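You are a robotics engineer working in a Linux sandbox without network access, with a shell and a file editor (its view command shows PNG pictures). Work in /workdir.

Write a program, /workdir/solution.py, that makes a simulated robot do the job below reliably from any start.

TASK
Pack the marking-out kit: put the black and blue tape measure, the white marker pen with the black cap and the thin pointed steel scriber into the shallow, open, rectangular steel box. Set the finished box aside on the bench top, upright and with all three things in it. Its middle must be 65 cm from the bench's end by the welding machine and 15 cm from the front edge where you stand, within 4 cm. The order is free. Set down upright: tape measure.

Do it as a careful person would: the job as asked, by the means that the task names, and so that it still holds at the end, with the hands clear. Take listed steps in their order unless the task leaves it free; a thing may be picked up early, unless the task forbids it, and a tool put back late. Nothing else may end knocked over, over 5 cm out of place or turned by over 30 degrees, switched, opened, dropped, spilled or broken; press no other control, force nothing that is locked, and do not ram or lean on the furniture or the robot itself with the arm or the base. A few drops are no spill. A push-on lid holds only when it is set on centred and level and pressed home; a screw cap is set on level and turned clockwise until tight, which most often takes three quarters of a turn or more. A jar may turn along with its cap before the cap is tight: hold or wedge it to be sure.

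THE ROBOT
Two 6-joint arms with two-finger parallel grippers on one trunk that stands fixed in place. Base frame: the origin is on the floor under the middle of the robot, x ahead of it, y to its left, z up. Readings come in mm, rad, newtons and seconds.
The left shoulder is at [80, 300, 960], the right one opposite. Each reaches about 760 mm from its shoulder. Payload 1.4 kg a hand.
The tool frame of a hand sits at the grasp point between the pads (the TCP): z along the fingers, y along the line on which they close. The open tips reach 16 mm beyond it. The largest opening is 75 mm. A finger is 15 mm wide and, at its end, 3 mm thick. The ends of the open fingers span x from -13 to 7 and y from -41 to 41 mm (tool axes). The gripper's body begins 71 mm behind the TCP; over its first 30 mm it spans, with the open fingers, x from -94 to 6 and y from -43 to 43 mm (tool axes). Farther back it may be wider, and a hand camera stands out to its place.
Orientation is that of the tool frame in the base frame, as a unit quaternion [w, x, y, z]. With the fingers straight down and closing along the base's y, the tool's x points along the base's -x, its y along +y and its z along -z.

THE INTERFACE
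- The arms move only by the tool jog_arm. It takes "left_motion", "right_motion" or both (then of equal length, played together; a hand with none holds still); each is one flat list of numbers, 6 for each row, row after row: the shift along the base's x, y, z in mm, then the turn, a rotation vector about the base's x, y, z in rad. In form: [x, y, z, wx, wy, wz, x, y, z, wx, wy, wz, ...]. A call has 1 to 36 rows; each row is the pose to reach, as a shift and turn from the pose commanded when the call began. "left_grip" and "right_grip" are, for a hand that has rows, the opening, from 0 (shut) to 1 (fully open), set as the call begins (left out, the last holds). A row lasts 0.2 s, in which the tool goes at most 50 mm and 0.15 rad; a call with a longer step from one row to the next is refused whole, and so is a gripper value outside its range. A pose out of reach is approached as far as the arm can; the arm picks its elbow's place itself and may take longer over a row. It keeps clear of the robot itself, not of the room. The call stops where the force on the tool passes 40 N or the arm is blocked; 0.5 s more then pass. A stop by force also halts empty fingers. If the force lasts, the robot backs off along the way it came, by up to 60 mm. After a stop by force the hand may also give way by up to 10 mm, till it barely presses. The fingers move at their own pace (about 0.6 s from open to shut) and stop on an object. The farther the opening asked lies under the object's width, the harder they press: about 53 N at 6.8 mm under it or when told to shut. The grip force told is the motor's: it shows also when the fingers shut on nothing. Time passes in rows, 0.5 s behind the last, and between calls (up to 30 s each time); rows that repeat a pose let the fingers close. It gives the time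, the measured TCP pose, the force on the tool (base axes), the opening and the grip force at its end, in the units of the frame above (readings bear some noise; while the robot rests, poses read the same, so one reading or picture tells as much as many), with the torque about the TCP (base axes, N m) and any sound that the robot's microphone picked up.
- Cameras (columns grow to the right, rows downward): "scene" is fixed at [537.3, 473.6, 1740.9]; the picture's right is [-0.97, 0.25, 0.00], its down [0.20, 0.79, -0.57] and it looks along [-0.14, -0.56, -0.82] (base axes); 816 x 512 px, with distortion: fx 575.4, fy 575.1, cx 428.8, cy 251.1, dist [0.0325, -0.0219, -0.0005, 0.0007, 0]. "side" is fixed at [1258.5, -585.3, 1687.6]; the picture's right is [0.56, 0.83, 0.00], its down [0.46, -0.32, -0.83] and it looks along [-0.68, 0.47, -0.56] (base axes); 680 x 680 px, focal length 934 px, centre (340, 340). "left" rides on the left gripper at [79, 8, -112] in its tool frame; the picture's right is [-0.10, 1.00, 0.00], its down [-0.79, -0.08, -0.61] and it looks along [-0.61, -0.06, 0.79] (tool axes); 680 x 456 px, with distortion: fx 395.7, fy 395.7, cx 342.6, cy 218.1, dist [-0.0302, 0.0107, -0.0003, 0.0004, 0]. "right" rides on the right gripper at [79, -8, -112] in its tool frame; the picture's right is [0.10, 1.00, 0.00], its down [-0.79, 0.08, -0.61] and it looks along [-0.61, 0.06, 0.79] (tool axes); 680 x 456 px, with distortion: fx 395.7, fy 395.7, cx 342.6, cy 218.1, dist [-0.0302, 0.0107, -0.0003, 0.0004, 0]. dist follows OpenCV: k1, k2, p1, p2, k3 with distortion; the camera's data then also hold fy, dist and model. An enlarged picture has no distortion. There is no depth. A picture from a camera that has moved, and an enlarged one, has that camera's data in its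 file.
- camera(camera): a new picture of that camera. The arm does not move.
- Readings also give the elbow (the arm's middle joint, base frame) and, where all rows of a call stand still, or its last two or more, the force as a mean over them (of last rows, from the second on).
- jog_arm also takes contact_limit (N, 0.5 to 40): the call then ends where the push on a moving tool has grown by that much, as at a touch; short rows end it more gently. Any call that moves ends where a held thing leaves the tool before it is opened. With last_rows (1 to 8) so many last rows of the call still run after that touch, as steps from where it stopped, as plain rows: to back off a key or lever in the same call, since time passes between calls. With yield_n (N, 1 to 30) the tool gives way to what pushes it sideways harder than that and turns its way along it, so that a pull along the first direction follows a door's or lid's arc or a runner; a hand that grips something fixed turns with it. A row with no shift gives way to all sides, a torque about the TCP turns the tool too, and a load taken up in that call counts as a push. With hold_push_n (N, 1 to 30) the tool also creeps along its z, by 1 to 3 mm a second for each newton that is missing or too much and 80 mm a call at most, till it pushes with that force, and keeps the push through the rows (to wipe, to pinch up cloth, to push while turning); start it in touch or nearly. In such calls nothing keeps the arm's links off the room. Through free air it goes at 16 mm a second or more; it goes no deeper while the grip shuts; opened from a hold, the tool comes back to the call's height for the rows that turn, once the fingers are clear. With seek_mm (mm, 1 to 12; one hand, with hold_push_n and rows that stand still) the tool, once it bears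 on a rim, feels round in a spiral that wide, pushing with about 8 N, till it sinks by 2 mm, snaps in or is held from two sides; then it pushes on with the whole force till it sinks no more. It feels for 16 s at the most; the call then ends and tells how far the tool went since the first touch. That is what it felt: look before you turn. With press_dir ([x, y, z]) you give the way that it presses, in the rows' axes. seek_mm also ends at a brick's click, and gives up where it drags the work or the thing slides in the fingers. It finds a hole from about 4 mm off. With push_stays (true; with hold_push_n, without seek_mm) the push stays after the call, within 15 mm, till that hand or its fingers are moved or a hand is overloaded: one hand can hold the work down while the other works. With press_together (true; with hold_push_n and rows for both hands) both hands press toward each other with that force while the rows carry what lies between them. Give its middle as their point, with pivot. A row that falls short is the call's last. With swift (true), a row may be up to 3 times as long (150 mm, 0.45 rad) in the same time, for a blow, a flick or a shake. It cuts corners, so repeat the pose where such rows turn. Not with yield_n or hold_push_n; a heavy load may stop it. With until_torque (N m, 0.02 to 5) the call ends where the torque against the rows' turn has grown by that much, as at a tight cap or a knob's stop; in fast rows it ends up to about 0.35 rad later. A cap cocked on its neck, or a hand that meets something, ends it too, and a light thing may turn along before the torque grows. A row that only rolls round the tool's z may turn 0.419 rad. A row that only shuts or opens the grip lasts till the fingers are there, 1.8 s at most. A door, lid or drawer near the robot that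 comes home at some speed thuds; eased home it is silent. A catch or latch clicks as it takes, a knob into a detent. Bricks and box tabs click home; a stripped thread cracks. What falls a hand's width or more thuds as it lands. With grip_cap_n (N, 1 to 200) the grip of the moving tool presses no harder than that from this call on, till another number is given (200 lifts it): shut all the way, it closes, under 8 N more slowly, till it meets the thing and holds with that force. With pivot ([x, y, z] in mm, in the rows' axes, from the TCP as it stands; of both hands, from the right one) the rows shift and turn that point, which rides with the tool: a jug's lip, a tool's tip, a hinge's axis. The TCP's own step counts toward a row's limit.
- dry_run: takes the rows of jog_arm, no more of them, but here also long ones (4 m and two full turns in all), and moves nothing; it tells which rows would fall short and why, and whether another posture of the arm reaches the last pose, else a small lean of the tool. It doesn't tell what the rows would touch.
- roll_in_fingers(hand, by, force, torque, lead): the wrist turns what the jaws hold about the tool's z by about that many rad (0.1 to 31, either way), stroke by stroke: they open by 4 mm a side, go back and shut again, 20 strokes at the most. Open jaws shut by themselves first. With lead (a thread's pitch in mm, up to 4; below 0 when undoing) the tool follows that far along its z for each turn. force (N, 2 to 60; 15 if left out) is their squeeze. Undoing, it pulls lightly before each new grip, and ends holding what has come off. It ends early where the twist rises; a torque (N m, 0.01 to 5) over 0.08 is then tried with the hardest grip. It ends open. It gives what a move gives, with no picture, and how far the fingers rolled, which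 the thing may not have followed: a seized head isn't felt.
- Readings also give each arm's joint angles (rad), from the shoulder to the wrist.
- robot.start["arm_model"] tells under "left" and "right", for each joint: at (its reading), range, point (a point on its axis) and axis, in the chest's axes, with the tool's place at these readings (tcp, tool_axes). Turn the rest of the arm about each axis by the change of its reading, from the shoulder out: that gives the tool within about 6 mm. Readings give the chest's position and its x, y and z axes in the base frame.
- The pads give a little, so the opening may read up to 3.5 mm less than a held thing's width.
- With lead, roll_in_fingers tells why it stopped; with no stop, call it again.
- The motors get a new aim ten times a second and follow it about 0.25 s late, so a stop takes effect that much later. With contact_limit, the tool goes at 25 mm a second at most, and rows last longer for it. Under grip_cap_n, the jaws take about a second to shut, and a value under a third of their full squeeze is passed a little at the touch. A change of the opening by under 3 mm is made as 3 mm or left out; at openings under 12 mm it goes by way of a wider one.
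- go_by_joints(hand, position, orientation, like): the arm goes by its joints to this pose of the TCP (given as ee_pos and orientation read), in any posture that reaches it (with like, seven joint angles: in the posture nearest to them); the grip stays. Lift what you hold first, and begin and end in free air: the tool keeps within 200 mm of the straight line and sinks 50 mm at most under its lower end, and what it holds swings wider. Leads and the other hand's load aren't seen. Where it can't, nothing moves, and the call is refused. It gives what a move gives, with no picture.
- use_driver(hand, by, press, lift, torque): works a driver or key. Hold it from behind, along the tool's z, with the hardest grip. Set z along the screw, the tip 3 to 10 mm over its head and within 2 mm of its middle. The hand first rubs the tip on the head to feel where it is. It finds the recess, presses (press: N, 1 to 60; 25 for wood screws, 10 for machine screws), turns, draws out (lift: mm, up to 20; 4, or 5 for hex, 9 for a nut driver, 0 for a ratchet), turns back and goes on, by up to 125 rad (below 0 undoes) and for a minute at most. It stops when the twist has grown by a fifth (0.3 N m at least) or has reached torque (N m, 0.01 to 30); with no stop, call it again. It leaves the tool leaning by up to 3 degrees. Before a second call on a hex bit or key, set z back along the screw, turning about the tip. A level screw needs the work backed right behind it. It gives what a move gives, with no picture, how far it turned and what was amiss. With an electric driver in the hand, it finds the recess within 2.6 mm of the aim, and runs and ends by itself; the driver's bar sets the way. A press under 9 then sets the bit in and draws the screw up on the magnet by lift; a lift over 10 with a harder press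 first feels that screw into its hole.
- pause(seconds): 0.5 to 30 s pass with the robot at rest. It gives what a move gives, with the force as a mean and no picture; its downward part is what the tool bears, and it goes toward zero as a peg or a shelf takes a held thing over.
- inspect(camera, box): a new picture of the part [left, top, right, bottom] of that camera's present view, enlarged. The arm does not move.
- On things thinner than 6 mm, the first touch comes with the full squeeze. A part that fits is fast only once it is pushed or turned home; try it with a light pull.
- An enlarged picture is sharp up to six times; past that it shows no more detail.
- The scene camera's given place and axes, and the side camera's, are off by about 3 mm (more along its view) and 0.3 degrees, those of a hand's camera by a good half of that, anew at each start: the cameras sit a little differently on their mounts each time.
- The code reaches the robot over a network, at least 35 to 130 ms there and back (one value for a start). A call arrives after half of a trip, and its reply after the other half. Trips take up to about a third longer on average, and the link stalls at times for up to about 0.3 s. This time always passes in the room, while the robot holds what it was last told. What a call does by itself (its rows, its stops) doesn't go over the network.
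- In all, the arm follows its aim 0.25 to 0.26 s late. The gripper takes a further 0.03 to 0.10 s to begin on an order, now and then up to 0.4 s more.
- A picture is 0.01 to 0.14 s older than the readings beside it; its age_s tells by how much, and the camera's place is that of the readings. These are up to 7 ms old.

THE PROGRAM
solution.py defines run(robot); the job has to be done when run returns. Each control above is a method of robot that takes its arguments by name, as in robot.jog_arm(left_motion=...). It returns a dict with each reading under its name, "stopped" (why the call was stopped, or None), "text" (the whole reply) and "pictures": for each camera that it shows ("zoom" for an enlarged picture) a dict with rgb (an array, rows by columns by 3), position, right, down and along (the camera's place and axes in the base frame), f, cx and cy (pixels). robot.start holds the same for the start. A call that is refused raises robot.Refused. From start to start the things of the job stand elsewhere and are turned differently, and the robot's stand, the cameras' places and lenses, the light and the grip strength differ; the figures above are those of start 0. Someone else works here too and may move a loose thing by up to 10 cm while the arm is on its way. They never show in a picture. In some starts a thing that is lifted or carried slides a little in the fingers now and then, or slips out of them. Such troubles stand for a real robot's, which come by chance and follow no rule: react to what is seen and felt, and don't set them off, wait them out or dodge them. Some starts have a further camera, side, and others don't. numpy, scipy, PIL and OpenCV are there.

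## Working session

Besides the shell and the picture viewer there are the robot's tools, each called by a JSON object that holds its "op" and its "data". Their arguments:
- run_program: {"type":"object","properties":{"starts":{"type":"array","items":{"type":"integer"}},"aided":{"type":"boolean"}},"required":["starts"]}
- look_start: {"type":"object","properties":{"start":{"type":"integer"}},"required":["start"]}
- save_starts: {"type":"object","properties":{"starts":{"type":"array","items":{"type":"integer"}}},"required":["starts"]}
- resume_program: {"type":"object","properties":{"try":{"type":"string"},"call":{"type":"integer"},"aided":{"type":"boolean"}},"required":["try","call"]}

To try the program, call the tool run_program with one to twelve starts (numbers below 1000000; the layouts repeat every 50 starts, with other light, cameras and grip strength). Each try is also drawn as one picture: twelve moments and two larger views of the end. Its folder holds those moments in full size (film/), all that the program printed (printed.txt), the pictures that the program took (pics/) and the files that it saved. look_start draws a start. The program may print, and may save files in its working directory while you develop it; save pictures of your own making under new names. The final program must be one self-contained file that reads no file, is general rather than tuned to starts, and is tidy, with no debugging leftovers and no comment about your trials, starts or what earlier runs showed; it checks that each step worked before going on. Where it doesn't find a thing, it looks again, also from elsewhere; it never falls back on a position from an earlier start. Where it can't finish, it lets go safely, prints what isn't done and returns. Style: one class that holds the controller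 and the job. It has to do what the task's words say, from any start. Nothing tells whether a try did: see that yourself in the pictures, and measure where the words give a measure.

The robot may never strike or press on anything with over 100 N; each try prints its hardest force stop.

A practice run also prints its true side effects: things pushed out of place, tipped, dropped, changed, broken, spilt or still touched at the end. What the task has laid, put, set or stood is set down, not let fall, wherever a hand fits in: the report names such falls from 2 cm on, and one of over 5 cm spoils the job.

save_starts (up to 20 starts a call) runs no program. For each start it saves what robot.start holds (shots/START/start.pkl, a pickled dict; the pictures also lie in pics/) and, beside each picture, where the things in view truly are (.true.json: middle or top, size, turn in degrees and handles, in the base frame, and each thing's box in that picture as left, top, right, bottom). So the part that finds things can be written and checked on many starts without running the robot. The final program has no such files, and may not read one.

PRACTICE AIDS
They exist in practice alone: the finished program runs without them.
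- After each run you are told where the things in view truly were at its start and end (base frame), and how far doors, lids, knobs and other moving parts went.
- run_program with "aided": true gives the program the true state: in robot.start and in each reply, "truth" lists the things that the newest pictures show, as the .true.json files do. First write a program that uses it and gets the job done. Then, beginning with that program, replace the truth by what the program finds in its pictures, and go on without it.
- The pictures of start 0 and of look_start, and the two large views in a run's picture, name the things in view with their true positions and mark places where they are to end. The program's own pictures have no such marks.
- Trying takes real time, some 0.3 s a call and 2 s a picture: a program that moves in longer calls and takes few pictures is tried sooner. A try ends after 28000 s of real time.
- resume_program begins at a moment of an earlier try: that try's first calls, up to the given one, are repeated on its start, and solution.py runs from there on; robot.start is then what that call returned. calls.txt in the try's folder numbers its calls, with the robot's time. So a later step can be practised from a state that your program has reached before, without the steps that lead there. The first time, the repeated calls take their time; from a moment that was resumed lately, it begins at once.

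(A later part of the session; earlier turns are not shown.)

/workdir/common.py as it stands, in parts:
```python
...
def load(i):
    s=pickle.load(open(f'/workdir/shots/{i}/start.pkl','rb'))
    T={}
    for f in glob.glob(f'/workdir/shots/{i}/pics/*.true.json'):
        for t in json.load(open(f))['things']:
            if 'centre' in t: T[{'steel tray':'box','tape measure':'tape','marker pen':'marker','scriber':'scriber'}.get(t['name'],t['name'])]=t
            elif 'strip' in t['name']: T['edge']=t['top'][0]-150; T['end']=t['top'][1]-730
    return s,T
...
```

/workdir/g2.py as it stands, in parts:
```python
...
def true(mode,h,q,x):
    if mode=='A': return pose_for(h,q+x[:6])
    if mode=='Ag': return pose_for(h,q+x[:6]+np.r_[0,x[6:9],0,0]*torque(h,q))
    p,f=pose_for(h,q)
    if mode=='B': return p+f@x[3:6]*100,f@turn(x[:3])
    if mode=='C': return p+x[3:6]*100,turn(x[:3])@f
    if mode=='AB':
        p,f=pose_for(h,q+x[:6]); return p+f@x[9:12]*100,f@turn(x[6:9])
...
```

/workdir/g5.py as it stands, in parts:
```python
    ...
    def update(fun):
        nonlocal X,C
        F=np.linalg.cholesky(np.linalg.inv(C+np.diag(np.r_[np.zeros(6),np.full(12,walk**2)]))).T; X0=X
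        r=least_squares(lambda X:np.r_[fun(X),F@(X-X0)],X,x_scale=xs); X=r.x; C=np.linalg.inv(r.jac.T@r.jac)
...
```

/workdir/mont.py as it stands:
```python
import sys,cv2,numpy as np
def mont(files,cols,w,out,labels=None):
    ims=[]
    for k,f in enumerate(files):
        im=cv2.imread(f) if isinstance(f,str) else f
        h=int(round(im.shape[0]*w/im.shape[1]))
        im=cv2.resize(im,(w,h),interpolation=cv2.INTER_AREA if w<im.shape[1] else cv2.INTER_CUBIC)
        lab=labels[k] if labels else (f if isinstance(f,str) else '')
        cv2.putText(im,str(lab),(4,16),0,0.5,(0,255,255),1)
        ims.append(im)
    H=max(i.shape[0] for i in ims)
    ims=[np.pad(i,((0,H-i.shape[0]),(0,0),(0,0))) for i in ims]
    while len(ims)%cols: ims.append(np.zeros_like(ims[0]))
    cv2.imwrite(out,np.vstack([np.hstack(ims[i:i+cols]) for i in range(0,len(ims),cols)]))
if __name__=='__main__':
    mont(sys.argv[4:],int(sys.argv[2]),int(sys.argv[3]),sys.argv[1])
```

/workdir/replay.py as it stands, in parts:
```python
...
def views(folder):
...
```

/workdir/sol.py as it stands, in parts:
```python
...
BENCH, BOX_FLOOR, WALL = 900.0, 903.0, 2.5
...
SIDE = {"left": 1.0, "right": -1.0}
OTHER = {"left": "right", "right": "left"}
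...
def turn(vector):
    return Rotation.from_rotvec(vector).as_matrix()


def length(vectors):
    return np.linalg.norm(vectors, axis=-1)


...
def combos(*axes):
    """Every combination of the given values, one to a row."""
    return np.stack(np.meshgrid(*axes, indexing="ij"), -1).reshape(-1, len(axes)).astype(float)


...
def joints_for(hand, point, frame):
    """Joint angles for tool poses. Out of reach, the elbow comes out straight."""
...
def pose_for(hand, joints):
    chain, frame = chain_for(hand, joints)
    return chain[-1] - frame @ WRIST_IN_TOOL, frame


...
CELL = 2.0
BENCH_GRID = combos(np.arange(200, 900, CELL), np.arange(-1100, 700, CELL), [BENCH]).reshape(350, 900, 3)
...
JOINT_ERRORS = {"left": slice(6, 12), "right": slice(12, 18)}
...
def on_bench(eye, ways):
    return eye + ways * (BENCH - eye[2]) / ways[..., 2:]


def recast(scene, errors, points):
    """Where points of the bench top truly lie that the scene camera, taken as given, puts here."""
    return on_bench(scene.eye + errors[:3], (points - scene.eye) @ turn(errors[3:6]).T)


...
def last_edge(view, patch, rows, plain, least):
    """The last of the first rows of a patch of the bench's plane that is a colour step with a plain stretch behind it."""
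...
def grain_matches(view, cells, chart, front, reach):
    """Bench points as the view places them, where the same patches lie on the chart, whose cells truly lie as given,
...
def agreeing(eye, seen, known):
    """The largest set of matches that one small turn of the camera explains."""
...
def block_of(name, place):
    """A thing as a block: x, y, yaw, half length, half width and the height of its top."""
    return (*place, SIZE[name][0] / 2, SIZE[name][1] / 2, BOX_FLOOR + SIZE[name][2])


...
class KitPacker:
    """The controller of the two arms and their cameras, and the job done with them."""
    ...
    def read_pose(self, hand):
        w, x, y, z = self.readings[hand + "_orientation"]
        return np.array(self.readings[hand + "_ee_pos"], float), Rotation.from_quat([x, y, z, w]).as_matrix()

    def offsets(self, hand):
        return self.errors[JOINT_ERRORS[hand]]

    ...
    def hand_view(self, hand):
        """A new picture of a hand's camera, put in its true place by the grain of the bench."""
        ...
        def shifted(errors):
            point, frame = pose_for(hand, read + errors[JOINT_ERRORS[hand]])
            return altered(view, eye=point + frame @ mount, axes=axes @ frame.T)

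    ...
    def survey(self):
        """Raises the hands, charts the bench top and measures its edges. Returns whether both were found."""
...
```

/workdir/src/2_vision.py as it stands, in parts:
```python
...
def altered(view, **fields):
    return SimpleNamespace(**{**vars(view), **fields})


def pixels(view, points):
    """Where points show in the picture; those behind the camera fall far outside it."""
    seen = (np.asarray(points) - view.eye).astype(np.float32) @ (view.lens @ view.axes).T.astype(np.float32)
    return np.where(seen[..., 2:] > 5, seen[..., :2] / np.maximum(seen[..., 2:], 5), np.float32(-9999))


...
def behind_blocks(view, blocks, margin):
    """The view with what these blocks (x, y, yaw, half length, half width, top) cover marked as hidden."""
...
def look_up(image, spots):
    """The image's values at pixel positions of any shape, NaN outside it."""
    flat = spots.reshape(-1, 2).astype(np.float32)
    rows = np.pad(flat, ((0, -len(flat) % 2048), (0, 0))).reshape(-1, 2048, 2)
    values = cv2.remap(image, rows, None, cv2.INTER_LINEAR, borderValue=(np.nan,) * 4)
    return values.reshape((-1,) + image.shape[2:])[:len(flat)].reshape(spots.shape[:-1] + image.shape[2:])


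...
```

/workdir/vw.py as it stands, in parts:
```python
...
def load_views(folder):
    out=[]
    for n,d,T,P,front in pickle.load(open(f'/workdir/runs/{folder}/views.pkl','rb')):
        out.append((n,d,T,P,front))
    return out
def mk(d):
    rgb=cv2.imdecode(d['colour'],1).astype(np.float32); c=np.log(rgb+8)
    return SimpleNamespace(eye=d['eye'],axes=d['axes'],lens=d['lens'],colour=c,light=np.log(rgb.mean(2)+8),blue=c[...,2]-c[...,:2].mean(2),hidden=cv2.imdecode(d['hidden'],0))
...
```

View /workdir/v/a.png

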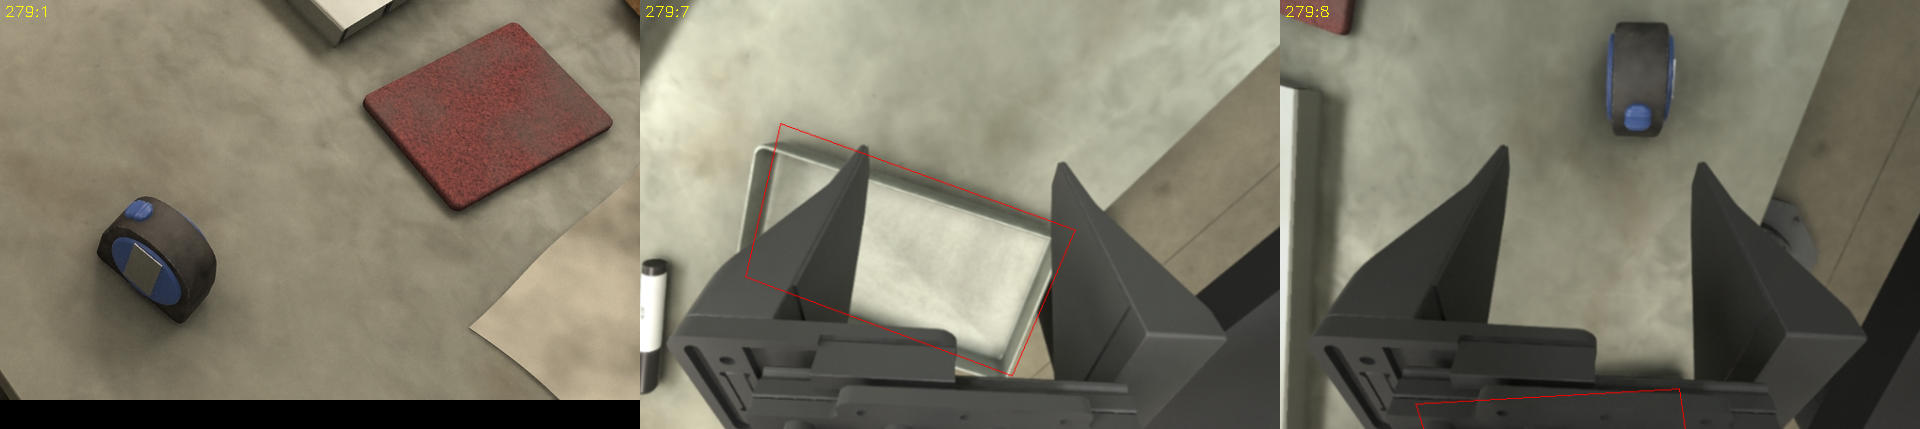

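```bash
cd /workdir; cat replay.py; ls runs | wc -l; ls -d runs/*/views.pkl | wc -l; cat runs/028_start279/pics/019_right.json; du -sh runs; df -h . | tail -1
```

```text
import pickle,numpy as np,cv2
from sol import *
NAMES={'steel tray':'box','tape measure':'tape','marker pen':'marker','scriber':'scriber'}
def tp(t): return np.array([t['centre'][0],t['centre'][1],np.radians(t['yaw'])])
class Fake:
    def __init__(s,start): s.start=start
    def camera(s,camera): return {'pictures':{camera:s.pic}}
def views(folder):
    T,strip,keep,log=pickle.load(open(f'{folder}/log.pkl','rb'))
    f=Fake({**keep[0][3],'pictures':{'scene':keep[0][2]}}); j=KitPacker(f); j.front=strip[0]-140
    out=[]
    for call,a,pic,rd in keep:
        j.readings.update(rd); f.pic=pic
        if a['camera']=='scene':
            v=j.without_arms(view_of(pic))
            if j.chart is None: j.chart=grain(v,BENCH_GRID,j.front)
        else: v=j.hand_view(a['camera'])
        out.append((a['camera'] if call=='camera' else 'zoom',v))
    return {NAMES[k]:tp(t) for k,t in T.items() if k in NAMES},(strip[0]-140,strip[1]-730),out
def rgb(v): return np.clip(np.exp(v.colour)-8,0,255).astype(np.uint8)[:,:,::-1].copy()
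def ortho(v,place,L,W,z,step=0.5):
    g=combos(np.arange(-W,W,step),np.arange(-L,L,step),[z])[:,[1,0,2]]
    c=look_up(v.colour,pixels(v,placed(place[None],g)[0])).reshape(int(2*W/step),int(2*L/step),3)
    return np.clip(np.nan_to_num(np.exp(c)-8),0,255).astype(np.uint8)[:,:,::-1].copy()
169
152
{"position": [473.6, -186.8, 1207.0], "right": [-0.707, -0.692, -0.1455], "down": [-0.7056, 0.6764, 0.2113], "along": [-0.0478, 0.2521, -0.9665], "f": 395.7, "cx": 342.6, "cy": 218.1, "fy": 395.7, "dist": [-0.0302, 0.0107, -0.0003, 0.0004, 0], "model": "radial", "age_s": 0.015}11G	runs
/dev/vda        252G   14G   68G  17% /
```

```bash
cd /workdir; python3 - <<'EOF'
import pickle,numpy as np,glob
from sol import *
M=[]
for s in range(0,60,6):
    st=pickle.load(open(f'shots/{s}/start.pkl','rb')); p=st['pictures']['right']
    w,x,y,z=st['right_orientation']; F=Rotation.from_quat([x,y,z,w]).as_matrix()
    print(s,((np.array(p['position'])-st['right_ee_pos'])@F).round(1),(np.array(p['along'])@F).round(3),(np.array(p['right'])@F).round(3),p['f'])
EOF
ls -d runs/*/views.pkl | cut -c6-8 | sort | uniq -c; grep -c . runs/028_start279/pics/005_zoom.json; cat runs/028_start279/pics/005_zoom.json; echo; cat runs/028_start279/pics/004_scene.json
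```

```text
0 [  79.7   -6.9 -112.6] [-0.609  0.06   0.791] [ 0.097  0.995 -0.   ] 395.7
6 [  78.4   -7.8 -112.8] [-0.61   0.062  0.79 ] [ 0.098  0.995 -0.002] 395.7
12 [  78.3   -8.1 -112.8] [-0.61   0.062  0.79 ] [ 0.101  0.995 -0.001] 395.7
18 [  77.8   -7.9 -112.8] [-0.608  0.06   0.792] [ 0.098  0.995 -0.   ] 395.7
24 [  79.1   -8.7 -112.6] [-0.608  0.064  0.791] [ 0.099  0.995 -0.004] 395.7
30 [  78.6   -7.2 -112.9] [-0.611  0.061  0.789] [0.1   0.995 0.001] 395.7
36 [  78.8   -8.5 -112.6] [-0.61  0.06  0.79] [ 0.097  0.995 -0.001] 395.7
42 [  78.4   -8.  -112.8] [-0.609  0.06   0.791] [ 0.097  0.995 -0.   ] 395.7
48 [  79.3   -7.6 -112.8] [-0.607  0.061  0.792] [ 0.098  0.995 -0.001] 395.7
54 [  79.    -7.3 -112.8] [-0.608  0.06   0.792] [ 0.098  0.995 -0.   ] 395.7
      6 011
      8 013
      8 016
     12 017
     12 018
     12 019
     12 020
     12 021
     12 022
      4 023
      8 024
     10 025
     12 026
     12 027
     12 028
1
{"position": [103.8, -628.1, 1786.6], "right": [0.8477, -0.5305, 0.0], "down": [-0.4001, -0.6394, -0.6566], "along": [0.3483, 0.5566, -0.7543], "f": 1770.7, "cx": -185.1, "cy": -183.9, "age_s": 0.045}
{"position": [103.8, -628.1, 1786.6], "right": [0.8477, -0.5305, 0.0], "down": [-0.4001, -0.6394, -0.6566], "along": [0.3483, 0.5566, -0.7543], "f": 678.4, "cx": 428.8, "cy": 251.1, "fy": 678.1, "dist": [0.0325, -0.0219, -0.0005, 0.0007, 0], "model": "radial", "age_s": 0.031}
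```

```bash
cd /workdir; cat > rp.py <<'EOF'
import json,glob,sys,os,numpy as np,cv2
import sol
from sol import *
MOUNT={'right':(np.array([78.8,-7.9,-112.7]),np.array([-0.6093,0.061,0.7906]),np.array([0.0985,0.9951,0])),
       'left':(np.array([78.8,7.9,-112.7]),np.array([-0.6093,-0.061,0.7906]),np.array([-0.0985,0.9951,0]))}
def pic(p):
    d=json.load(open(p)); d['rgb']=cv2.imread(p[:-4]+'png')[:,:,::-1]; return d
def reading(hand,d):
    m,al,ri=MOUNT[hand]; A=np.array([ri,np.cross(al,ri),al]); B=np.array([d['right'],d['down'],d['along']])
    F=Rotation.align_vectors(B,A)[0]; x,y,z,w=F.as_quat()
    return {hand+'_ee_pos':np.array(d['position'])-F.apply(m),hand+'_orientation':[w,x,y,z],hand+'_opening':75.0}
class Fake:
    class Refused(Exception): pass
    def __init__(s,folder):
        s.files=sorted(glob.glob(f'/workdir/runs/{folder}/pics/*.json')); s.used=set()
        P={k:pic(f'/workdir/runs/{folder}/pics/000_{k}.json') for k in('scene','left','right')}
        s.start={'pictures':P,**reading('left',P['left']),**reading('right',P['right'])}
        s.files=[f for f in s.files if '/000_' not in f]
    def next(s,kind):
        f=next(f for f in s.files if f.endswith(kind+'.json') and f not in s.used); s.used.add(f); s.last=f; return pic(f)
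    def camera(s,camera):
        d=s.next(camera)
        if camera!='scene': s.j.readings.update(reading(camera,d))
        return {'pictures':{camera:d}}
    def inspect(s,camera,box): return {'pictures':{'zoom':s.next('zoom')}}
def packer(folder,cls=None):
    class J(cls or KitPacker):
        def follow(s,hand,route,speed=40,**o):
            p,F=pose_for(hand,np.array(route[-1])-s.offsets(hand)); x,y,z,w=Rotation.from_matrix(F).as_quat()
            s.readings.update({hand+'_ee_pos':p,hand+'_orientation':[w,x,y,z]}); return True
    f=Fake(folder); f.j=J(f); return f.j
EOF
cat > c10.py <<'EOF'
from rp import *
j=packer(sys.argv[1])
g0=sol.grain_matches; a0=sol.agreeing; L={}
def gm(view,cells,chart,front,reach):
    r=g0(view,cells,chart,front,reach); L['s']=r[2]; L['reach']=reach; return r
def ag(eye,seen,known):
    g=a0(eye,seen,known)
    d=(known-seen)[g,:2]
    print('   ',j.robot.last[-14:-5],'reach',L['reach'],'sought',L['s'],'found',len(seen),'good',g.sum(),'shift',d.mean(0).round(1) if g.any() else '','sd',d.std(0).round(1) if g.any() else '','span',np.ptp(seen[g,:2],axis=0).round() if g.any() else '',seen[g,:2].mean(0).round() if g.any() else '')
    return g
sol.grain_matches=gm; sol.agreeing=ag
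c0=j.calibrate
def c(*a):
    r=c0(*a); print(r,np.degrees(j.errors[6:]).round(1),j.errors[:3].round(1)); return r
j.calibrate=c
print(j.survey(),recast(j.scene,j.errors,j.goal))
EOF
python3 c10.py 028_start279
```

```text
    /012_left reach 56 sought 114 found 96 good 59 shift [-1.6 -8.5] sd [3.7 7.6] span [264. 624.] [505. 129.]
    /012_left reach 14 sought 107 found 64 good 63 shift [-0.1 -0. ] sd [1.9 2.3] span [288. 335.] [505. 142.]
    /012_left reach 14 sought 110 found 69 good 66 shift [-0.  -0.1] sd [2.1 1.9] span [288. 336.] [508. 139.]
True [ 0.2 -0.5  0.5 -0.6 -0.8 -0.4  0.   0.   0.   0.   0.   0. ] [ 1.   1.5 -0.9]
    /014_left reach 56 sought 93 found 87 good 79 shift [ 3.6 -0.5] sd [1.  1.1] span [264. 264.] [522. 328.]
    /014_left reach 14 sought 95 found 88 good 88 shift [ 0.5 -0.2] sd [1. 1.] span [288. 263.] [522. 330.]
    /014_left reach 14 sought 95 found 88 good 88 shift [ 0.6 -0.2] sd [1. 1.] span [288. 263.] [523. 330.]
True [ 0.5 -0.5  0.3 -0.6 -1.9 -0.6  0.   0.   0.   0.   0.   0. ] [ 0.9  1.3 -1.3]
    019_right reach 56 sought 96 found 78 good 42 shift [-15.5 -22.4] sd [1.9 2. ] span [240. 192.] [ 465. -232.]
    019_right reach 14 sought 91 found 52 good 50 shift [-1.9 -1. ] sd [2.3 1.3] span [192. 241.] [ 486. -216.]
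    019_right reach 14 sought 92 found 58 good 51 shift [-0.8 -0.8] sd [2.3 1.5] span [216. 241.] [ 481. -217.]
True [ 0.1 -0.3  0.1 -0.5 -0.1 -1.1 -0.1  1.3 -2.1  3.8 -1.4  0.6] [ 3.1  4.3 -2.4]
    021_right reach 56 sought 104 found 101 good 44 shift [1.8 9.8] sd [3.8 2.1] span [217. 168.] [ 511. -281.]
    021_right reach 14 sought 103 found 75 good 48 shift [0.1 3.2] sd [3.7 2.4] span [337. 216.] [ 515. -289.]
    021_right reach 14 sought 103 found 84 good 53 shift [-1.6  2. ] sd [5.4 2.3] span [313. 192.] [ 540. -283.]
True [ 0.3 -0.4  0.  -0.  -1.1 -0.8 -0.3  2.8 -4.5  6.2 -0.4  0.6] [-0.8  1.4  1.2]
    024_right reach 24 sought 0 found 0 good 0 shift  sd  span  
False [ 0.3 -0.4  0.  -0.  -1.1 -0.8 -0.3  2.8 -4.5  6.2 -0.4  0.6] [-0.8  1.4  1.2]
    024_right reach 56 sought 0 found 0 good 0 shift  sd  span  
False [ 0.3 -0.4  0.  -0.  -1.1 -0.8 -0.3  2.8 -4.5  6.2 -0.4  0.6] [-0.8  1.4  1.2]
    027_right reach 24 sought 0 found 0 good 0 shift  sd  span  
False [ 0.3 -0.4  0.  -0.  -1.1 -0.8 -0.3  2.8 -4.5  6.2 -0.4  0.6] [-0.8  1.4  1.2]
    027_right reach 56 sought 0 found 0 good 0 shift  sd  span  
False [ 0.3 -0.4  0.  -0.  -1.1 -0.8 -0.3  2.8 -4.5  6.2 -0.4  0.6] [-0.8  1.4  1.2]
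    029_right reach 24 sought 0 found 0 good 0 shift  sd  span  
False [ 0.3 -0.4  0.  -0.  -1.1 -0.8 -0.3  2.8 -4.5  6.2 -0.4  0.6] [-0.8  1.4  1.2]
    029_right reach 56 sought 0 found 0 good 0 shift  sd  span  
False [ 0.3 -0.4  0.  -0.  -1.1 -0.8 -0.3  2.8 -4.5  6.2 -0.4  0.6] [-0.8  1.4  1.2]
    032_right reach 24 sought 0 found 0 good 0 shift  sd  span  
False [ 0.3 -0.4  0.  -0.  -1.1 -0.8 -0.3  2.8 -4.5  6.2 -0.4  0.6] [-0.8  1.4  1.2]
    032_right reach 56 sought 0 found 0 good 0 shift  sd  span  
False [ 0.3 -0.4  0.  -0.  -1.1 -0.8 -0.3  2.8 -4.5  6.2 -0.4  0.6] [-0.8  1.4  1.2]
    035_right reach 24 sought 0 found 0 good 0 shift  sd  span  
False [ 0.3 -0.4  0.  -0.  -1.1 -0.8 -0.3  2.8 -4.5  6.2 -0.4  0.6] [-0.8  1.4  1.2]
    035_right reach 56 sought 0 found 0 good 0 shift  sd  span  
False [ 0.3 -0.4  0.  -0.  -1.1 -0.8 -0.3  2.8 -4.5  6.2 -0.4  0.6] [-0.8  1.4  1.2]
True [ 510.11527058 -309.          900.        ]
```

```bash
cd /workdir; cat > c11.py <<'EOF'
from vw import *
V=load_views(sys.argv[1]); ims=[];labs=[]
G=combos(np.arange(700,300,-1.),np.arange(50,-550,-1.),[BENCH]).reshape(400,600,3)
for k in map(int,sys.argv[2].split(',')):
    n,d,T,P,front=V[k]; v=mk(d)
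    l=look_up(v.light,pixels(v,G)); ok=np.isfinite(l); l=np.nan_to_num(l)
    hp=cv2.GaussianBlur(l,(0,0),1.5)-cv2.GaussianBlur(l,(0,0),14)
    im=np.clip(128+hp*1800,0,255).astype(np.uint8)*ok; im=cv2.cvtColor(im.astype(np.uint8),cv2.COLOR_GRAY2BGR)
    for a in range(0,600,100): cv2.line(im,(a,0),(a,400),(0,200,255),1); cv2.line(im,(0,a),(600,a),(0,200,255),1)
    ims.append(im);labs.append(str(k))
mont(ims,3,600,'v/a.png',labs)
EOF
python3 c11.py 028_start279 0,3,4,7,8,19
```

```text
(no output)
```

View /workdir/v/a.png

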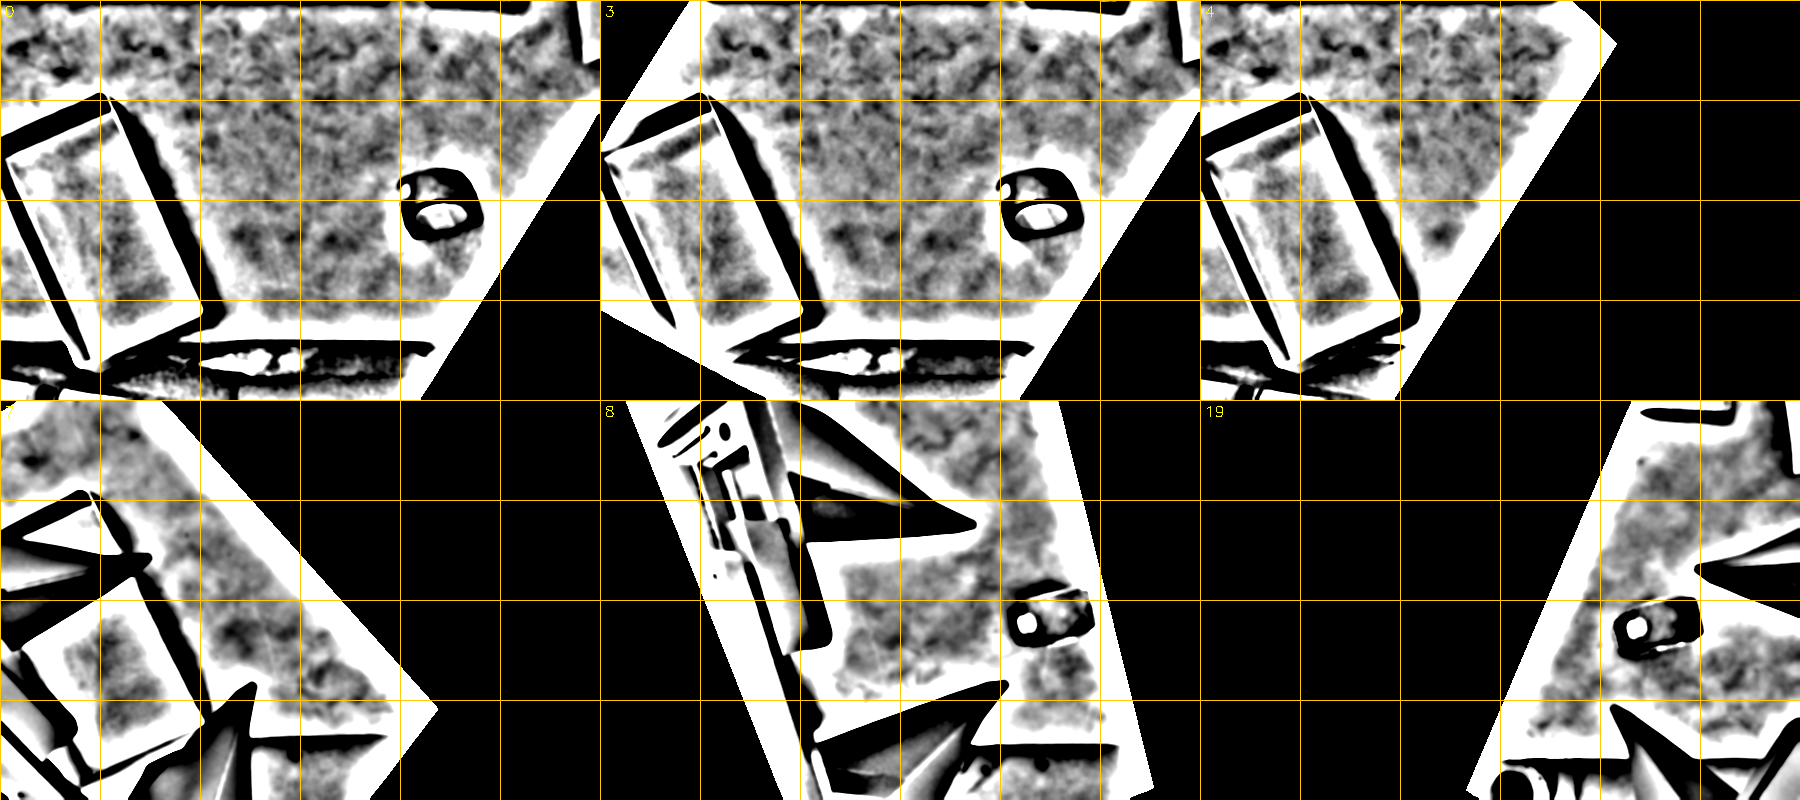

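```bash
cd /workdir; cat > c12.py <<'EOF'
from rp import *
def aff(seen,known,tol=4.0):
    if len(seen)<6: return np.zeros(len(seen),bool)
    M,g=cv2.estimateAffine2D(seen[:,:2].astype(np.float32),known[:,:2].astype(np.float32),method=cv2.RANSAC,ransacReprojThreshold=tol,maxIters=2000)
    return g[:,0].astype(bool)
def freefit(j,hand,verbose=False):
    got={}
    def cal(shifted,widest):
        if got: return True
        v0=shifted(np.zeros(18)); got['v0']=v0
        def sh(e): return altered(v0,eye=v0.eye+e[:3],axes=v0.axes@turn(e[3:]).T)
        v1=shifted(j.errors); e=np.r_[v1.eye-v0.eye,Rotation.from_matrix(v1.axes.T@v0.axes).as_rotvec()]
        cover=[block_of(n,p) for n,p in j.places.items()]
        for reach in (70,30,14,14,14):
            v=behind_blocks(sh(e),cover,6)
            seen,known,sought=grain_matches(v,BENCH_GRID,j.chart,j.front,reach)
            g=aff(seen,known)
            if g.sum()<10: got['r']=None; return True
            rays=(seen[g]-v.eye)@v.axes.T
            def res(e):
                v=sh(e); return np.r_[(on_bench(v.eye,rays@v.axes)-known[g])[:,:2].ravel(),e[:3]/15]
            fit=least_squares(res,e,x_scale=[3]*3+[.01]*3); e=fit.x
        got['r']=(e,g.sum(),sought,fit.fun[:-3].std()); return True
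    j.calibrate=cal; j.hand_view(hand)
    if got['r'] is None: return None
    e,n,sought,sd=got['r']; p,F=j.read_pose(hand); v0=got['v0']
    F2=turn(e[3:])@F; p2=v0.eye+e[:3]-F2@((v0.eye-p)@F)
    q=joints_for(hand,p,F); return q,joints_for(hand,p2,F2)-q,e,p2-p,n,sought,sd
if __name__=='__main__':
    j=packer(sys.argv[1]); j.survey(); j.errors[:6]=0
    f=j.robot; f.used={x for x in f.used if 'scene' in x or 'zoom' in x}
    hand=sys.argv[2]
    for k in range(sum(x.endswith(hand+'.json') for x in f.files)):
        r=freefit(j,hand)
        if r: print(f.last[-14:-11],'q',np.degrees(r[0]).round().astype(int),'dq',np.degrees(r[1]).round(1),'cam',r[2][:3].round(),np.degrees(r[2][3:]).round(1),'tcp',r[3].round(),r[4],r[5],round(r[6],1))
EOF
python3 c12.py 028_start279 right
```

```text
019 q [ 33  24  62  80 -23 -96] dq [ -2.9   7.2 -10.2   9.6   1.6  -0.3] cam [ 21. -12. -10.] [-2.3  6.5 -2.4] tcp [  7. -17. -10.] 67 82 0.9
021 q [  8  22  66  78 -23 -93] dq [ -1.2   7.9 -10.2   9.3   1.8   1.1] cam [ 18.  -7. -14.] [ 1.1  6.8 -1.9] tcp [  3.  -4. -15.] 76 90 0.7
045 q [-29  14  77  75  25  89] dq [ 1.9  6.2 -6.8  7.4 -0.   4.9] cam [27. -1. -5.] [ 4.9  7.4 -2.5] tcp [  8.   9. -10.] 64 88 0.9
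070 q [ 33  30  56  69  27 102] dq [ -2.6  10.1 -16.7  16.2   1.2   0. ] cam [31. -5. -3.] [-4.1  8.7 -2.2] tcp [ 11. -16. -10.] 71 80 0.7
072 q [ 53  29  70  42 -12  25] dq [-3.3  3.3 -3.5  7.   2.6 -0. ] cam [ 11. -18.  -4.] [-4.1  5.8 -1.8] tcp [ 10. -24. -20.] 102 175 1.1
082 q [ 36  30  55  69  26 103] dq [ -2.4   7.6 -11.5  12.5   0.7   0.3] cam [27. -4. -8.] [-4.3  7.6 -2.4] tcp [ 10. -16. -15.] 67 90 0.7
084 q [ 54  30  68  43 -14  25] dq [-3.3  3.  -2.9  6.5  2.6 -0.1] cam [ 12. -19.  -5.] [-4.   5.6 -1.7] tcp [ 10. -25. -21.] 109 184 1.1
102 q [35 14 92 31 -5  6] dq [-2.8  4.6 -4.5  7.2  2.7  0.4] cam [  6. -12.  -4.] [-2.   7.3 -1.4] tcp [  2. -16. -21.] 60 100 1.0
108 q [35 16 92 31 -5  6] dq [-2.8  4.7 -4.7  7.2  2.7  0.3] cam [  6. -12.  -4.] [-2.   7.2 -1.3] tcp [  3. -16. -21.] 44 79 0.8
122 q [17 19 68 72 23 95] dq [ -1.1   7.3 -10.   10.6  -0.2   1.9] cam [25. -0. -5.] [-2.2  8.4 -2.8] tcp [  6.  -7. -10.] 41 77 0.7
160 q [  51   19   68   70  -23 -104] dq [-3.6  3.1 -3.1  5.9  1.8 -0.8] cam [ 21. -15. -14.] [-3.7  5.1 -2.3] tcp [ 10. -24. -16.] 62 72 0.8
165 q [ 23  19  69  70  21 100] dq [-2.5  6.9 -8.3  9.7  1.4  0.4] cam [28. -8. -8.] [-1.8  8.4 -2.4] tcp [  8. -14. -14.] 35 75 0.8
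171 q [-30  13  76  75  25  85] dq [ 2.2  7.4 -8.4  8.5 -0.2  4.8] cam [30. -1. -3.] [ 5.2  7.9 -2.2] tcp [ 11.  10. -10.] 71 99 1.0
173 q [ -7  15  77  62 -19  66] dq [-4.2  6.3 -5.8  5.9  7.  -1.5] cam [  7. -19.  -2.] [ 6.9  5.8 -0.2] tcp [ -1. -11. -20.] 24 91 1.6
185 q [26 34 47 62  1  2] dq [ -2.2   8.6 -12.7  11.5   1.8   1.1] cam [ 5. -9. -4.] [-1.2  7.6 -2.1] tcp [  1. -14. -20.] 97 152 1.0
190 q [27 34 48 61  0  3] dq [ -2.2   8.6 -12.8  11.7   1.8   1.1] cam [ 5. -9. -3.] [-1.4  7.6 -2.1] tcp [  1. -14. -19.] 93 150 1.0
203 q [ 16  28  55  73  21 103] dq [ -0.3   8.7 -13.   11.8  -1.1   2.5] cam [ 24.   3. -11.] [-2.5  8.  -2.9] tcp [  5.  -5. -16.] 27 85 0.6
207 q [ 43  11  78  74 -26 -90] dq [-3.8  3.4 -2.9  4.7  1.8 -1.3] cam [ 19. -14. -12.] [-2.8  5.4 -2.2] tcp [  8. -21. -14.] 53 66 0.8
209 q [25 17 79 56 -1 -3] dq [-2.4  5.7 -6.6  8.   2.   0.3] cam [ 7. -8.  1.] [-1.1  7.4 -1.8] tcp [ -0. -13. -13.] 96 155 1.0
215 q [ 44  12  78  73 -26 -89] dq [-3.7  3.4 -2.9  4.8  1.6 -1.2] cam [ 18. -14. -11.] [-2.9  5.2 -2.2] tcp [  8. -21. -13.] 53 63 0.8
217 q [25 16 80 55 -1 -3] dq [-2.4  6.2 -7.4  8.7  2.   0.3] cam [ 7. -8.  3.] [-1.3  7.7 -1.8] tcp [ -0. -12. -12.] 105 156 1.1
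241 q [-16  17  72  73  24  90] dq [  0.3   8.7 -10.6  10.3   0.8   2.5] cam [28. -6. -5.] [ 3.9  8.6 -1.7] tcp [  7.   2. -12.] 33 62 1.3
245 q [ 22   7  83  72 -26 -91] dq [-3.2  5.7 -6.   6.5  2.4 -0.7] cam [ 20. -13. -11.] [-0.3  6.8 -2. ] tcp [  5. -14. -13.] 36 47 0.6
250 q [ 17  28  58  74 -29 -96] dq [ -1.6   8.6 -10.9   8.9   1.8   0.6] cam [ 23.  -7. -20.] [-0.   6.6 -1.6] tcp [  8.  -7. -22.] 45 57 2.1
```

```bash
cd /workdir; cat > c13.py <<'EOF'
from c12 import *
import pickle,multiprocessing as mp
cv2.setNumThreads(1)
def one(folder):
    try:
        j=packer(folder); j.survey(); j.errors[:6]=0
        f=j.robot; f.used={x for x in f.used if 'scene' in x or 'zoom' in x}; out={}
        for hand in SIDE:
            out[hand]=[]
            for k in range(min(9 if hand=='right' else 5,sum(x.endswith(hand+'.json') for x in f.files))):
                r=freefit(j,hand)
                if r and r[4]>0.4*r[5]: out[hand].append(r)
        return folder,out
    except Exception as e: return folder,repr(e)
if __name__=='__main__':
    F=[p.split('/')[1] for p in sorted(glob.glob('runs/02[0-26-8]*/views.pkl'))]
    with mp.Pool(2) as P: R=P.map(one,F,1)
    pickle.dump(R,open('c13.pkl','wb'))
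EOF
OMP_NUM_THREADS=1 timeout 570 python3 c13.py; ls -la c13.pkl
```

```text
-rw-r--r-- 1 agent agent 294647 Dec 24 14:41 c13.pkl
```

```bash
cd /workdir; cat > c14.py <<'EOF'
import pickle,numpy as np
from sol import *
R=pickle.load(open('c13.pkl','rb'))
rows=[]
for f,o in R:
    if isinstance(o,str): print(f,o); continue
    for hand in SIDE:
        if len(o[hand])<3: continue
        Q=np.array([r[0] for r in o[hand]]); 
        # fit constant offsets to the camera poses
        m=np.array([79,8*SIDE[hand],-112.])
        def cam(q): p,F=pose_for(hand,q); return p+F@m,F
        c0,F0=cam(Q); E=np.array([r[2] for r in o[hand]])
        def res(d):
            c,F=cam(Q+d); 
            return np.r_[((c-c0)-E[:,:3]).ravel()/3,(Rotation.from_matrix(F@F0.transpose(0,2,1)).as_rotvec()-E[:,3:]).ravel()/0.01,d/0.15]
        fit=least_squares(res,np.zeros(6)); d=fit.x
        P=combos((-0.4,0.4),[0.7],[1.1],[1.0],[0],[0]); sh=pose_for(hand,P+d)[0]-pose_for(hand,P)[0]
        rows.append((f,hand,d,sh,fit.fun[:-6].std(),np.array([r[3] for r in o[hand]])))
D=np.degrees([r[2] for r in rows]); S=np.array([r[3] for r in rows])
print(len(rows),'dq mean',D.mean(0).round(1),'sd',D.std(0).round(1)); print(np.corrcoef(D.T).round(1))
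print('shift mean',S.mean((0,1)).round(1),'sd',S.std((0,1)).round(1),'pct',np.percentile(length(S).max(1),[50,75,90,97,100]).round())
print('res',np.percentile([r[4] for r in rows],[50,90,100]).round(2))
for r in sorted(rows,key=lambda r:-length(r[3]).max())[:14]: print(r[0],r[1],np.degrees(r[2]).round(1),r[3].round().tolist(),round(r[4],2))
EOF
python3 c14.py
```

```text
143 dq mean [-0.1  1.  -1.3  1.5  0.3 -0.1] sd [1.  2.8 3.9 3.4 1.4 2.3]
[[ 1.   0.1 -0.1  0.1 -0.7  0.1]
 [ 0.1  1.  -1.   0.9  0.1  0.1]
 [-0.1 -1.   1.  -0.9 -0.  -0. ]
 [ 0.1  0.9 -0.9  1.   0.   0. ]
 [-0.7  0.1 -0.   0.   1.  -0.2]
 [ 0.1  0.1 -0.   0.  -0.2  1. ]]
shift mean [-1.9 -0.1 -2.4] sd [5.2 6.3 6.5] pct [ 9. 12. 17. 22. 25.]
res [1.26 2.58 9.11]
027_start266 right [-3.1 -1.4  1.9  0.7  1.2 -0.4] [[-18.0, -17.0, 1.0], [-1.0, -25.0, 1.0]] 3.39
021_start229 right [-2.   6.  -7.4  9.4  0.9  1.1] [[-18.0, -7.0, -15.0], [-8.0, -18.0, -15.0]] 2.41
022_start237 left [ 3.   5.3 -7.2  5.9 -1.7  0. ] [[8.0, 19.0, -10.0], [-8.0, 19.0, -10.0]] 2.34
022_start229 right [-1.6  6.9 -8.5  9.4  1.3  1.5] [[-13.0, -4.0, -18.0], [-6.0, -12.0, -18.0]] 2.14
020_start224 right [-2.3 -6.2  7.7 -5.1  2.5 -4.6] [[-13.0, -11.0, 14.0], [-1.0, -17.0, 14.0]] 2.8
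021_start240 right [-1.8 -1.4  0.8 -3.4  0.7 -0.4] [[5.0, -17.0, 10.0], [16.0, -8.0, 10.0]] 1.67
027_start266 left [-2.  -3.2  3.7 -0.1  0.9 -0.1] [[-18.0, -8.0, 7.0], [-7.0, -18.0, 7.0]] 1.41
028_start283 left [-2.7 -6.7 10.2 -7.9  2.2 -1.5] [[-13.0, -13.0, 7.0], [0.0, -19.0, 7.0]] 1.73
028_start279 right [-1.3  7.2 -9.3  9.8  1.1  1.6] [[-11.0, -2.0, -17.0], [-6.0, -9.0, -17.0]] 1.94
028_start276 left [ 2.2  2.7 -4.2  4.   0.2 -0.7] [[6.0, 18.0, -3.0], [-9.0, 17.0, -3.0]] 1.16
028_start274 right [ 0.8 -4.3  4.6 -4.9  1.5 -1.8] [[7.0, 7.0, 15.0], [-1.0, 10.0, 15.0]] 1.66
021_start238 right [-1.   1.9 -0.9  3.   0.1 -0.3] [[-12.0, -3.0, -12.0], [-6.0, -11.0, -12.0]] 2.46
022_start245 right [-0.   1.2  0.4  2.1  0.6  0.7] [[-10.0, 6.0, -13.0], [-11.0, -3.0, -13.0]] 1.79
022_start240 right [-1.4 -2.   2.  -4.1  0.6 -0. ] [[5.0, -14.0, 9.0], [13.0, -6.0, 9.0]] 1.68
```

```bash
cd /workdir; ls shots/29 shots/29/pics; python3 -c "
import json;d=json.load(open('/workdir/shots/29/pics/000_scene.true.json'));print(str(d)[:1200])"; cat > c15.py <<'EOF'
from rp import *
import pickle,multiprocessing as mp
cv2.setNumThreads(1)
NAMES={'steel tray':'box','tape measure':'tape','marker pen':'marker','scriber':'scriber'}
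def truth(start):
    T={}
    for p in glob.glob(f'/workdir/shots/{start%50}/pics/*.true.json'):
        d=json.load(open(p)); d=d if isinstance(d,list) else d.get('things',d)
        for t in d:
            if t['name'] in NAMES and 'centre' in t: T[NAMES[t['name']]]=np.r_[t['centre'][:2],np.radians(t['yaw'])]
            if 'strip' in t['name']: T['strip']=np.array(t['top'][:2])
    return T
class Stop(Exception): pass
def prep(folder):
    j=packer(folder)
    def la(*a): raise Stop
    j.look_at=la
    try: j.survey()
    except Stop: pass
    pickle.dump((j.front,j.places,[c.astype(np.float16) for c in j.chart]),open(f'/workdir/cache/{folder}.pkl','wb'))
if __name__=='__main__':
    os.makedirs('cache',exist_ok=True)
    F=[p.split('/')[1] for p in sorted(glob.glob('runs/02[0-26-8]*/views.pkl'))]
    with mp.Pool(2) as P: P.map(prep,F,1)
    print(truth(279))
EOF
OMP_NUM_THREADS=1 timeout 570 python3 c15.py
```

```text
shots/29:
pics
start.pkl

shots/29/pics:
000_left.json
000_left.png
000_left.true.json
000_right.json
000_right.png
000_right.true.json
000_scene.json
000_scene.png
000_scene.true.json
000_side.json
000_side.png
000_side.true.json
{'time_s': 0.0, 'things': [{'name': 'tape measure', 'centre': [484.0, -396.0, 933.0], 'size': [72.0, 32.0, 67.0], 'yaw': 103.0, 'tilt': 1, 'foot_top_z': [900.0, 967.0], 'box': [283, 164, 319, 207]}, {'name': 'steel tray', 'top': [459.0, -61.0, 903.0], 'size': [220.0, 120.0], 'yaw': -156.0}, {'name': 'scriber', 'centre': [434.0, 114.0, 905.0], 'size': [150.0, 9.0, 10.0], 'yaw': -156.0, 'tilt': 0, 'foot_top_z': [900.0, 910.0], 'box': [421, 339, 486, 409]}, {'name': 'steel tray', 'centre': [459.0, -61.0, 915.0], 'size': [240.0, 135.0, 30.0], 'yaw': -156.0, 'tilt': 0, 'foot_top_z': [900.0, 930.0], 'box': [302, 234, 465, 366]},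 {'name': 'marker pen', 'centre': [583.0, 145.0, 909.0], 'size': [135.0, 20.0, 18.0], 'yaw': 116.0, 'tilt': 0, 'foot_top_z': [900.0, 918.0], 'box': [325, 397, 414, 462]}, {'name': 'front strip on the welding bench', 'top': [500.0, -170.0, 900.0], 'size': [1400.0, 250.0], 'yaw': -90.0}]}
{'tape': array([ 484.        , -396.        ,    1.79768913]), 'scriber': array([434.        , 114.        ,  -2.72271363]), 'box': array([459.        , -61.        ,  -2.72271363]), 'marker': array([583.        , 145.        ,   2.02458193]), 'strip': array([ 500., -170.])}
```

```bash
cd /workdir; cat > c16.py <<'EOF'
from c15 import *
from c12 import aff
def make(tip=4,jt=0.05,wf=1.0,affine=0,drift=0.002,passes=((0.12,0.25,0.36))):
    def doubt(scene):
        postures = combos((-0.4, 0.4), [0.7], [1.1], [1.0], [0], [0])
        def surprise(errors):
            shifts = [pose_for(hand, postures + errors[part])[0] - pose_for(hand, postures)[0] for hand, part in JOINT_ERRORS.items()]
            return np.r_[scene.axes @ errors[:3] / (3, 3, 6), errors[3:6] / 0.005, errors[6:] / jt, np.ravel(shifts) / tip]
        slopes = np.array([surprise(1e-4 * nudge) / 1e-4 for nudge in np.eye(18)])
        return np.linalg.inv(slopes @ slopes.T)
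    DR=np.diag([0.0] * 6 + [drift ** 2] * 12)
    class K(KitPacker):
        def __init__(s,r): KitPacker.__init__(s,r); s.doubt=doubt(s.scene); s.stat=[]
        def calibrate(self, shifted, widest):
            firmness, errors = np.linalg.cholesky(np.linalg.inv(self.doubt + DR)).T, self.errors
            cover = [block_of(name, place) for name, place in self.places.items()]
            for n,(reach, share) in enumerate(zip((widest,14,14),passes)):
                view = behind_blocks(shifted(errors), cover, 6)
                seen, known, sought = grain_matches(view, recast(self.scene, errors, BENCH_GRID), self.chart, self.front, reach)
                good = aff(seen,known,affine) if affine else agreeing(view.eye, seen, recast(self.scene, errors, known))
                if good.sum() < max(12, share * sought): return False
                if n==0: first=length(seen[good]-recast(self.scene,errors,known[good])).mean()
                rays, weight = (seen[good] - view.eye) @ view.axes.T, wf / np.sqrt(max(36.0, 2.0 * good.sum()))
                def surprise(errors):
                    view = shifted(errors)
                    misses = on_bench(view.eye, rays @ view.axes) - recast(self.scene, errors, known[good])
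                    return np.r_[weight * misses[:, :2].ravel(), firmness @ (errors - self.errors)]
                fit = least_squares(surprise, errors, x_scale=[3.0] * 3 + [0.01] * 15)
                errors = fit.x
            self.errors, self.doubt = errors, np.linalg.inv(fit.jac.T @ fit.jac)
            self.stat.append((first,good.sum()/sought,fit.fun[:-18].std()/weight))
            return True
    return K
def one(a):
    folder,kw=a; j=packer(folder,make(**kw)); f=j.robot; T=truth(int(folder.split('start')[1]))
    j.front,j.places,ch=pickle.load(open(f'cache/{folder}.pkl','rb')); j.chart=[c.astype(np.float32) for c in ch]; box=j.places['box'].copy() if 'box' in j.places else None
    for h in SIDE: j.follow(h,[j.parked[h]])
    seq=[x for x in f.files if x.endswith(('left.json','right.json'))]
    ends=[];pure=[];state=0;n=0;first=int((j.front + 10 - BENCH_GRID[0, 0, 0]) / CELL)
    edge=lambda v:last_edge(v, BENCH_GRID[first:first + 100, :420].transpose(1, 0, 2), 280, 200, 50)
    for x in seq:
        hand='left' if 'left' in x else 'right'; far=json.load(open(x))['position'][1]<-520
        if state==0 and far: state=1; e0=j.errors.copy(); n0=len(j.stat)
        if state==1 and not far: state=2; j.places={k:v for k,v in T.items() if k!='strip'}
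        j.follow(OTHER[hand],[j.parked[OTHER[hand]]])
        if state==1:
            c=j.calibrate; got=[]
            j.calibrate=lambda sh,w:(got.append(sh),c(sh,w))[1]
            v=j.hand_view(hand); del j.calibrate
            e=edge(v); p=edge(got[0](e0))
            if e is not None: ends.append(e[1])
            if p is not None: pure.append(p[1])
        else: j.hand_view(hand)
        n+=state==2
        if n>=6: break
    t=T['strip'][1]-730
    be=recast(j.scene,j.errors,np.r_[box[:2],BENCH])[:2]-T['box'][:2] if box is not None else [np.nan]*2
    return folder,np.median(ends)-t if ends else np.nan,np.median(pure)-t if pure else np.nan,length(np.array(be)),np.mean(j.stat[4:],0),len(j.stat)
if __name__=='__main__':
    F=[os.path.basename(p)[:-4] for p in sorted(glob.glob('cache/*.pkl'))][int(os.environ.get('A',0))::int(os.environ.get('S',1))]
    for kw in map(eval,sys.argv[1:]):
        with mp.Pool(2) as P: R=P.map(one,[(f,kw) for f in F],1)
        E=np.array([r[1:4] for r in R]); pc=lambda x:np.nanpercentile(np.abs(x),[50,90,100]).round().astype(int).tolist()
        print(kw,len(R),'end',np.nanmean(E[:,0]).round(1),pc(E[:,0]),'pure',np.nanmean(E[:,1]).round(1),pc(E[:,1]),'box',np.nanpercentile(E[:,2],[50,90,100]).round(1),'stat',np.mean([r[4] for r in R],0).round(2),'cal',sum(r[5] for r in R),flush=True)
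        print('    ',[(r[0][9:],int(r[1])) for r in sorted(R,key=lambda r:-abs(np.nan_to_num(r[1])))[:7]],flush=True)
EOF
time OMP_NUM_THREADS=1 timeout 570 python3 c16.py "{}" "dict(tip=8,affine=4)"
```

```text
{} 72 end -5.9 [6, 17, 65] pure -7.9 [10, 18, 65] box [ 4.2  9.9 17.7] stat [5.68 0.77 2.06] cal 1044
     [('279', -65), ('264', -30), ('229', -29), ('285', -23), ('259', -19), ('274', 17), ('230', 14)]
{'tip': 8, 'affine': 4} 72 end -6.0 [7, 17, 52] pure -6.7 [9, 17, 52] box [ 5.  10.9 20.3] stat [4.89 0.69 1.32] cal 1000
     [('279', -52), ('229', -31), ('264', -27), ('285', -22), ('259', -17), ('274', 17), ('230', 15)]
real	5m19.369s
user	10m10.675s
sys	0m14.741s
```

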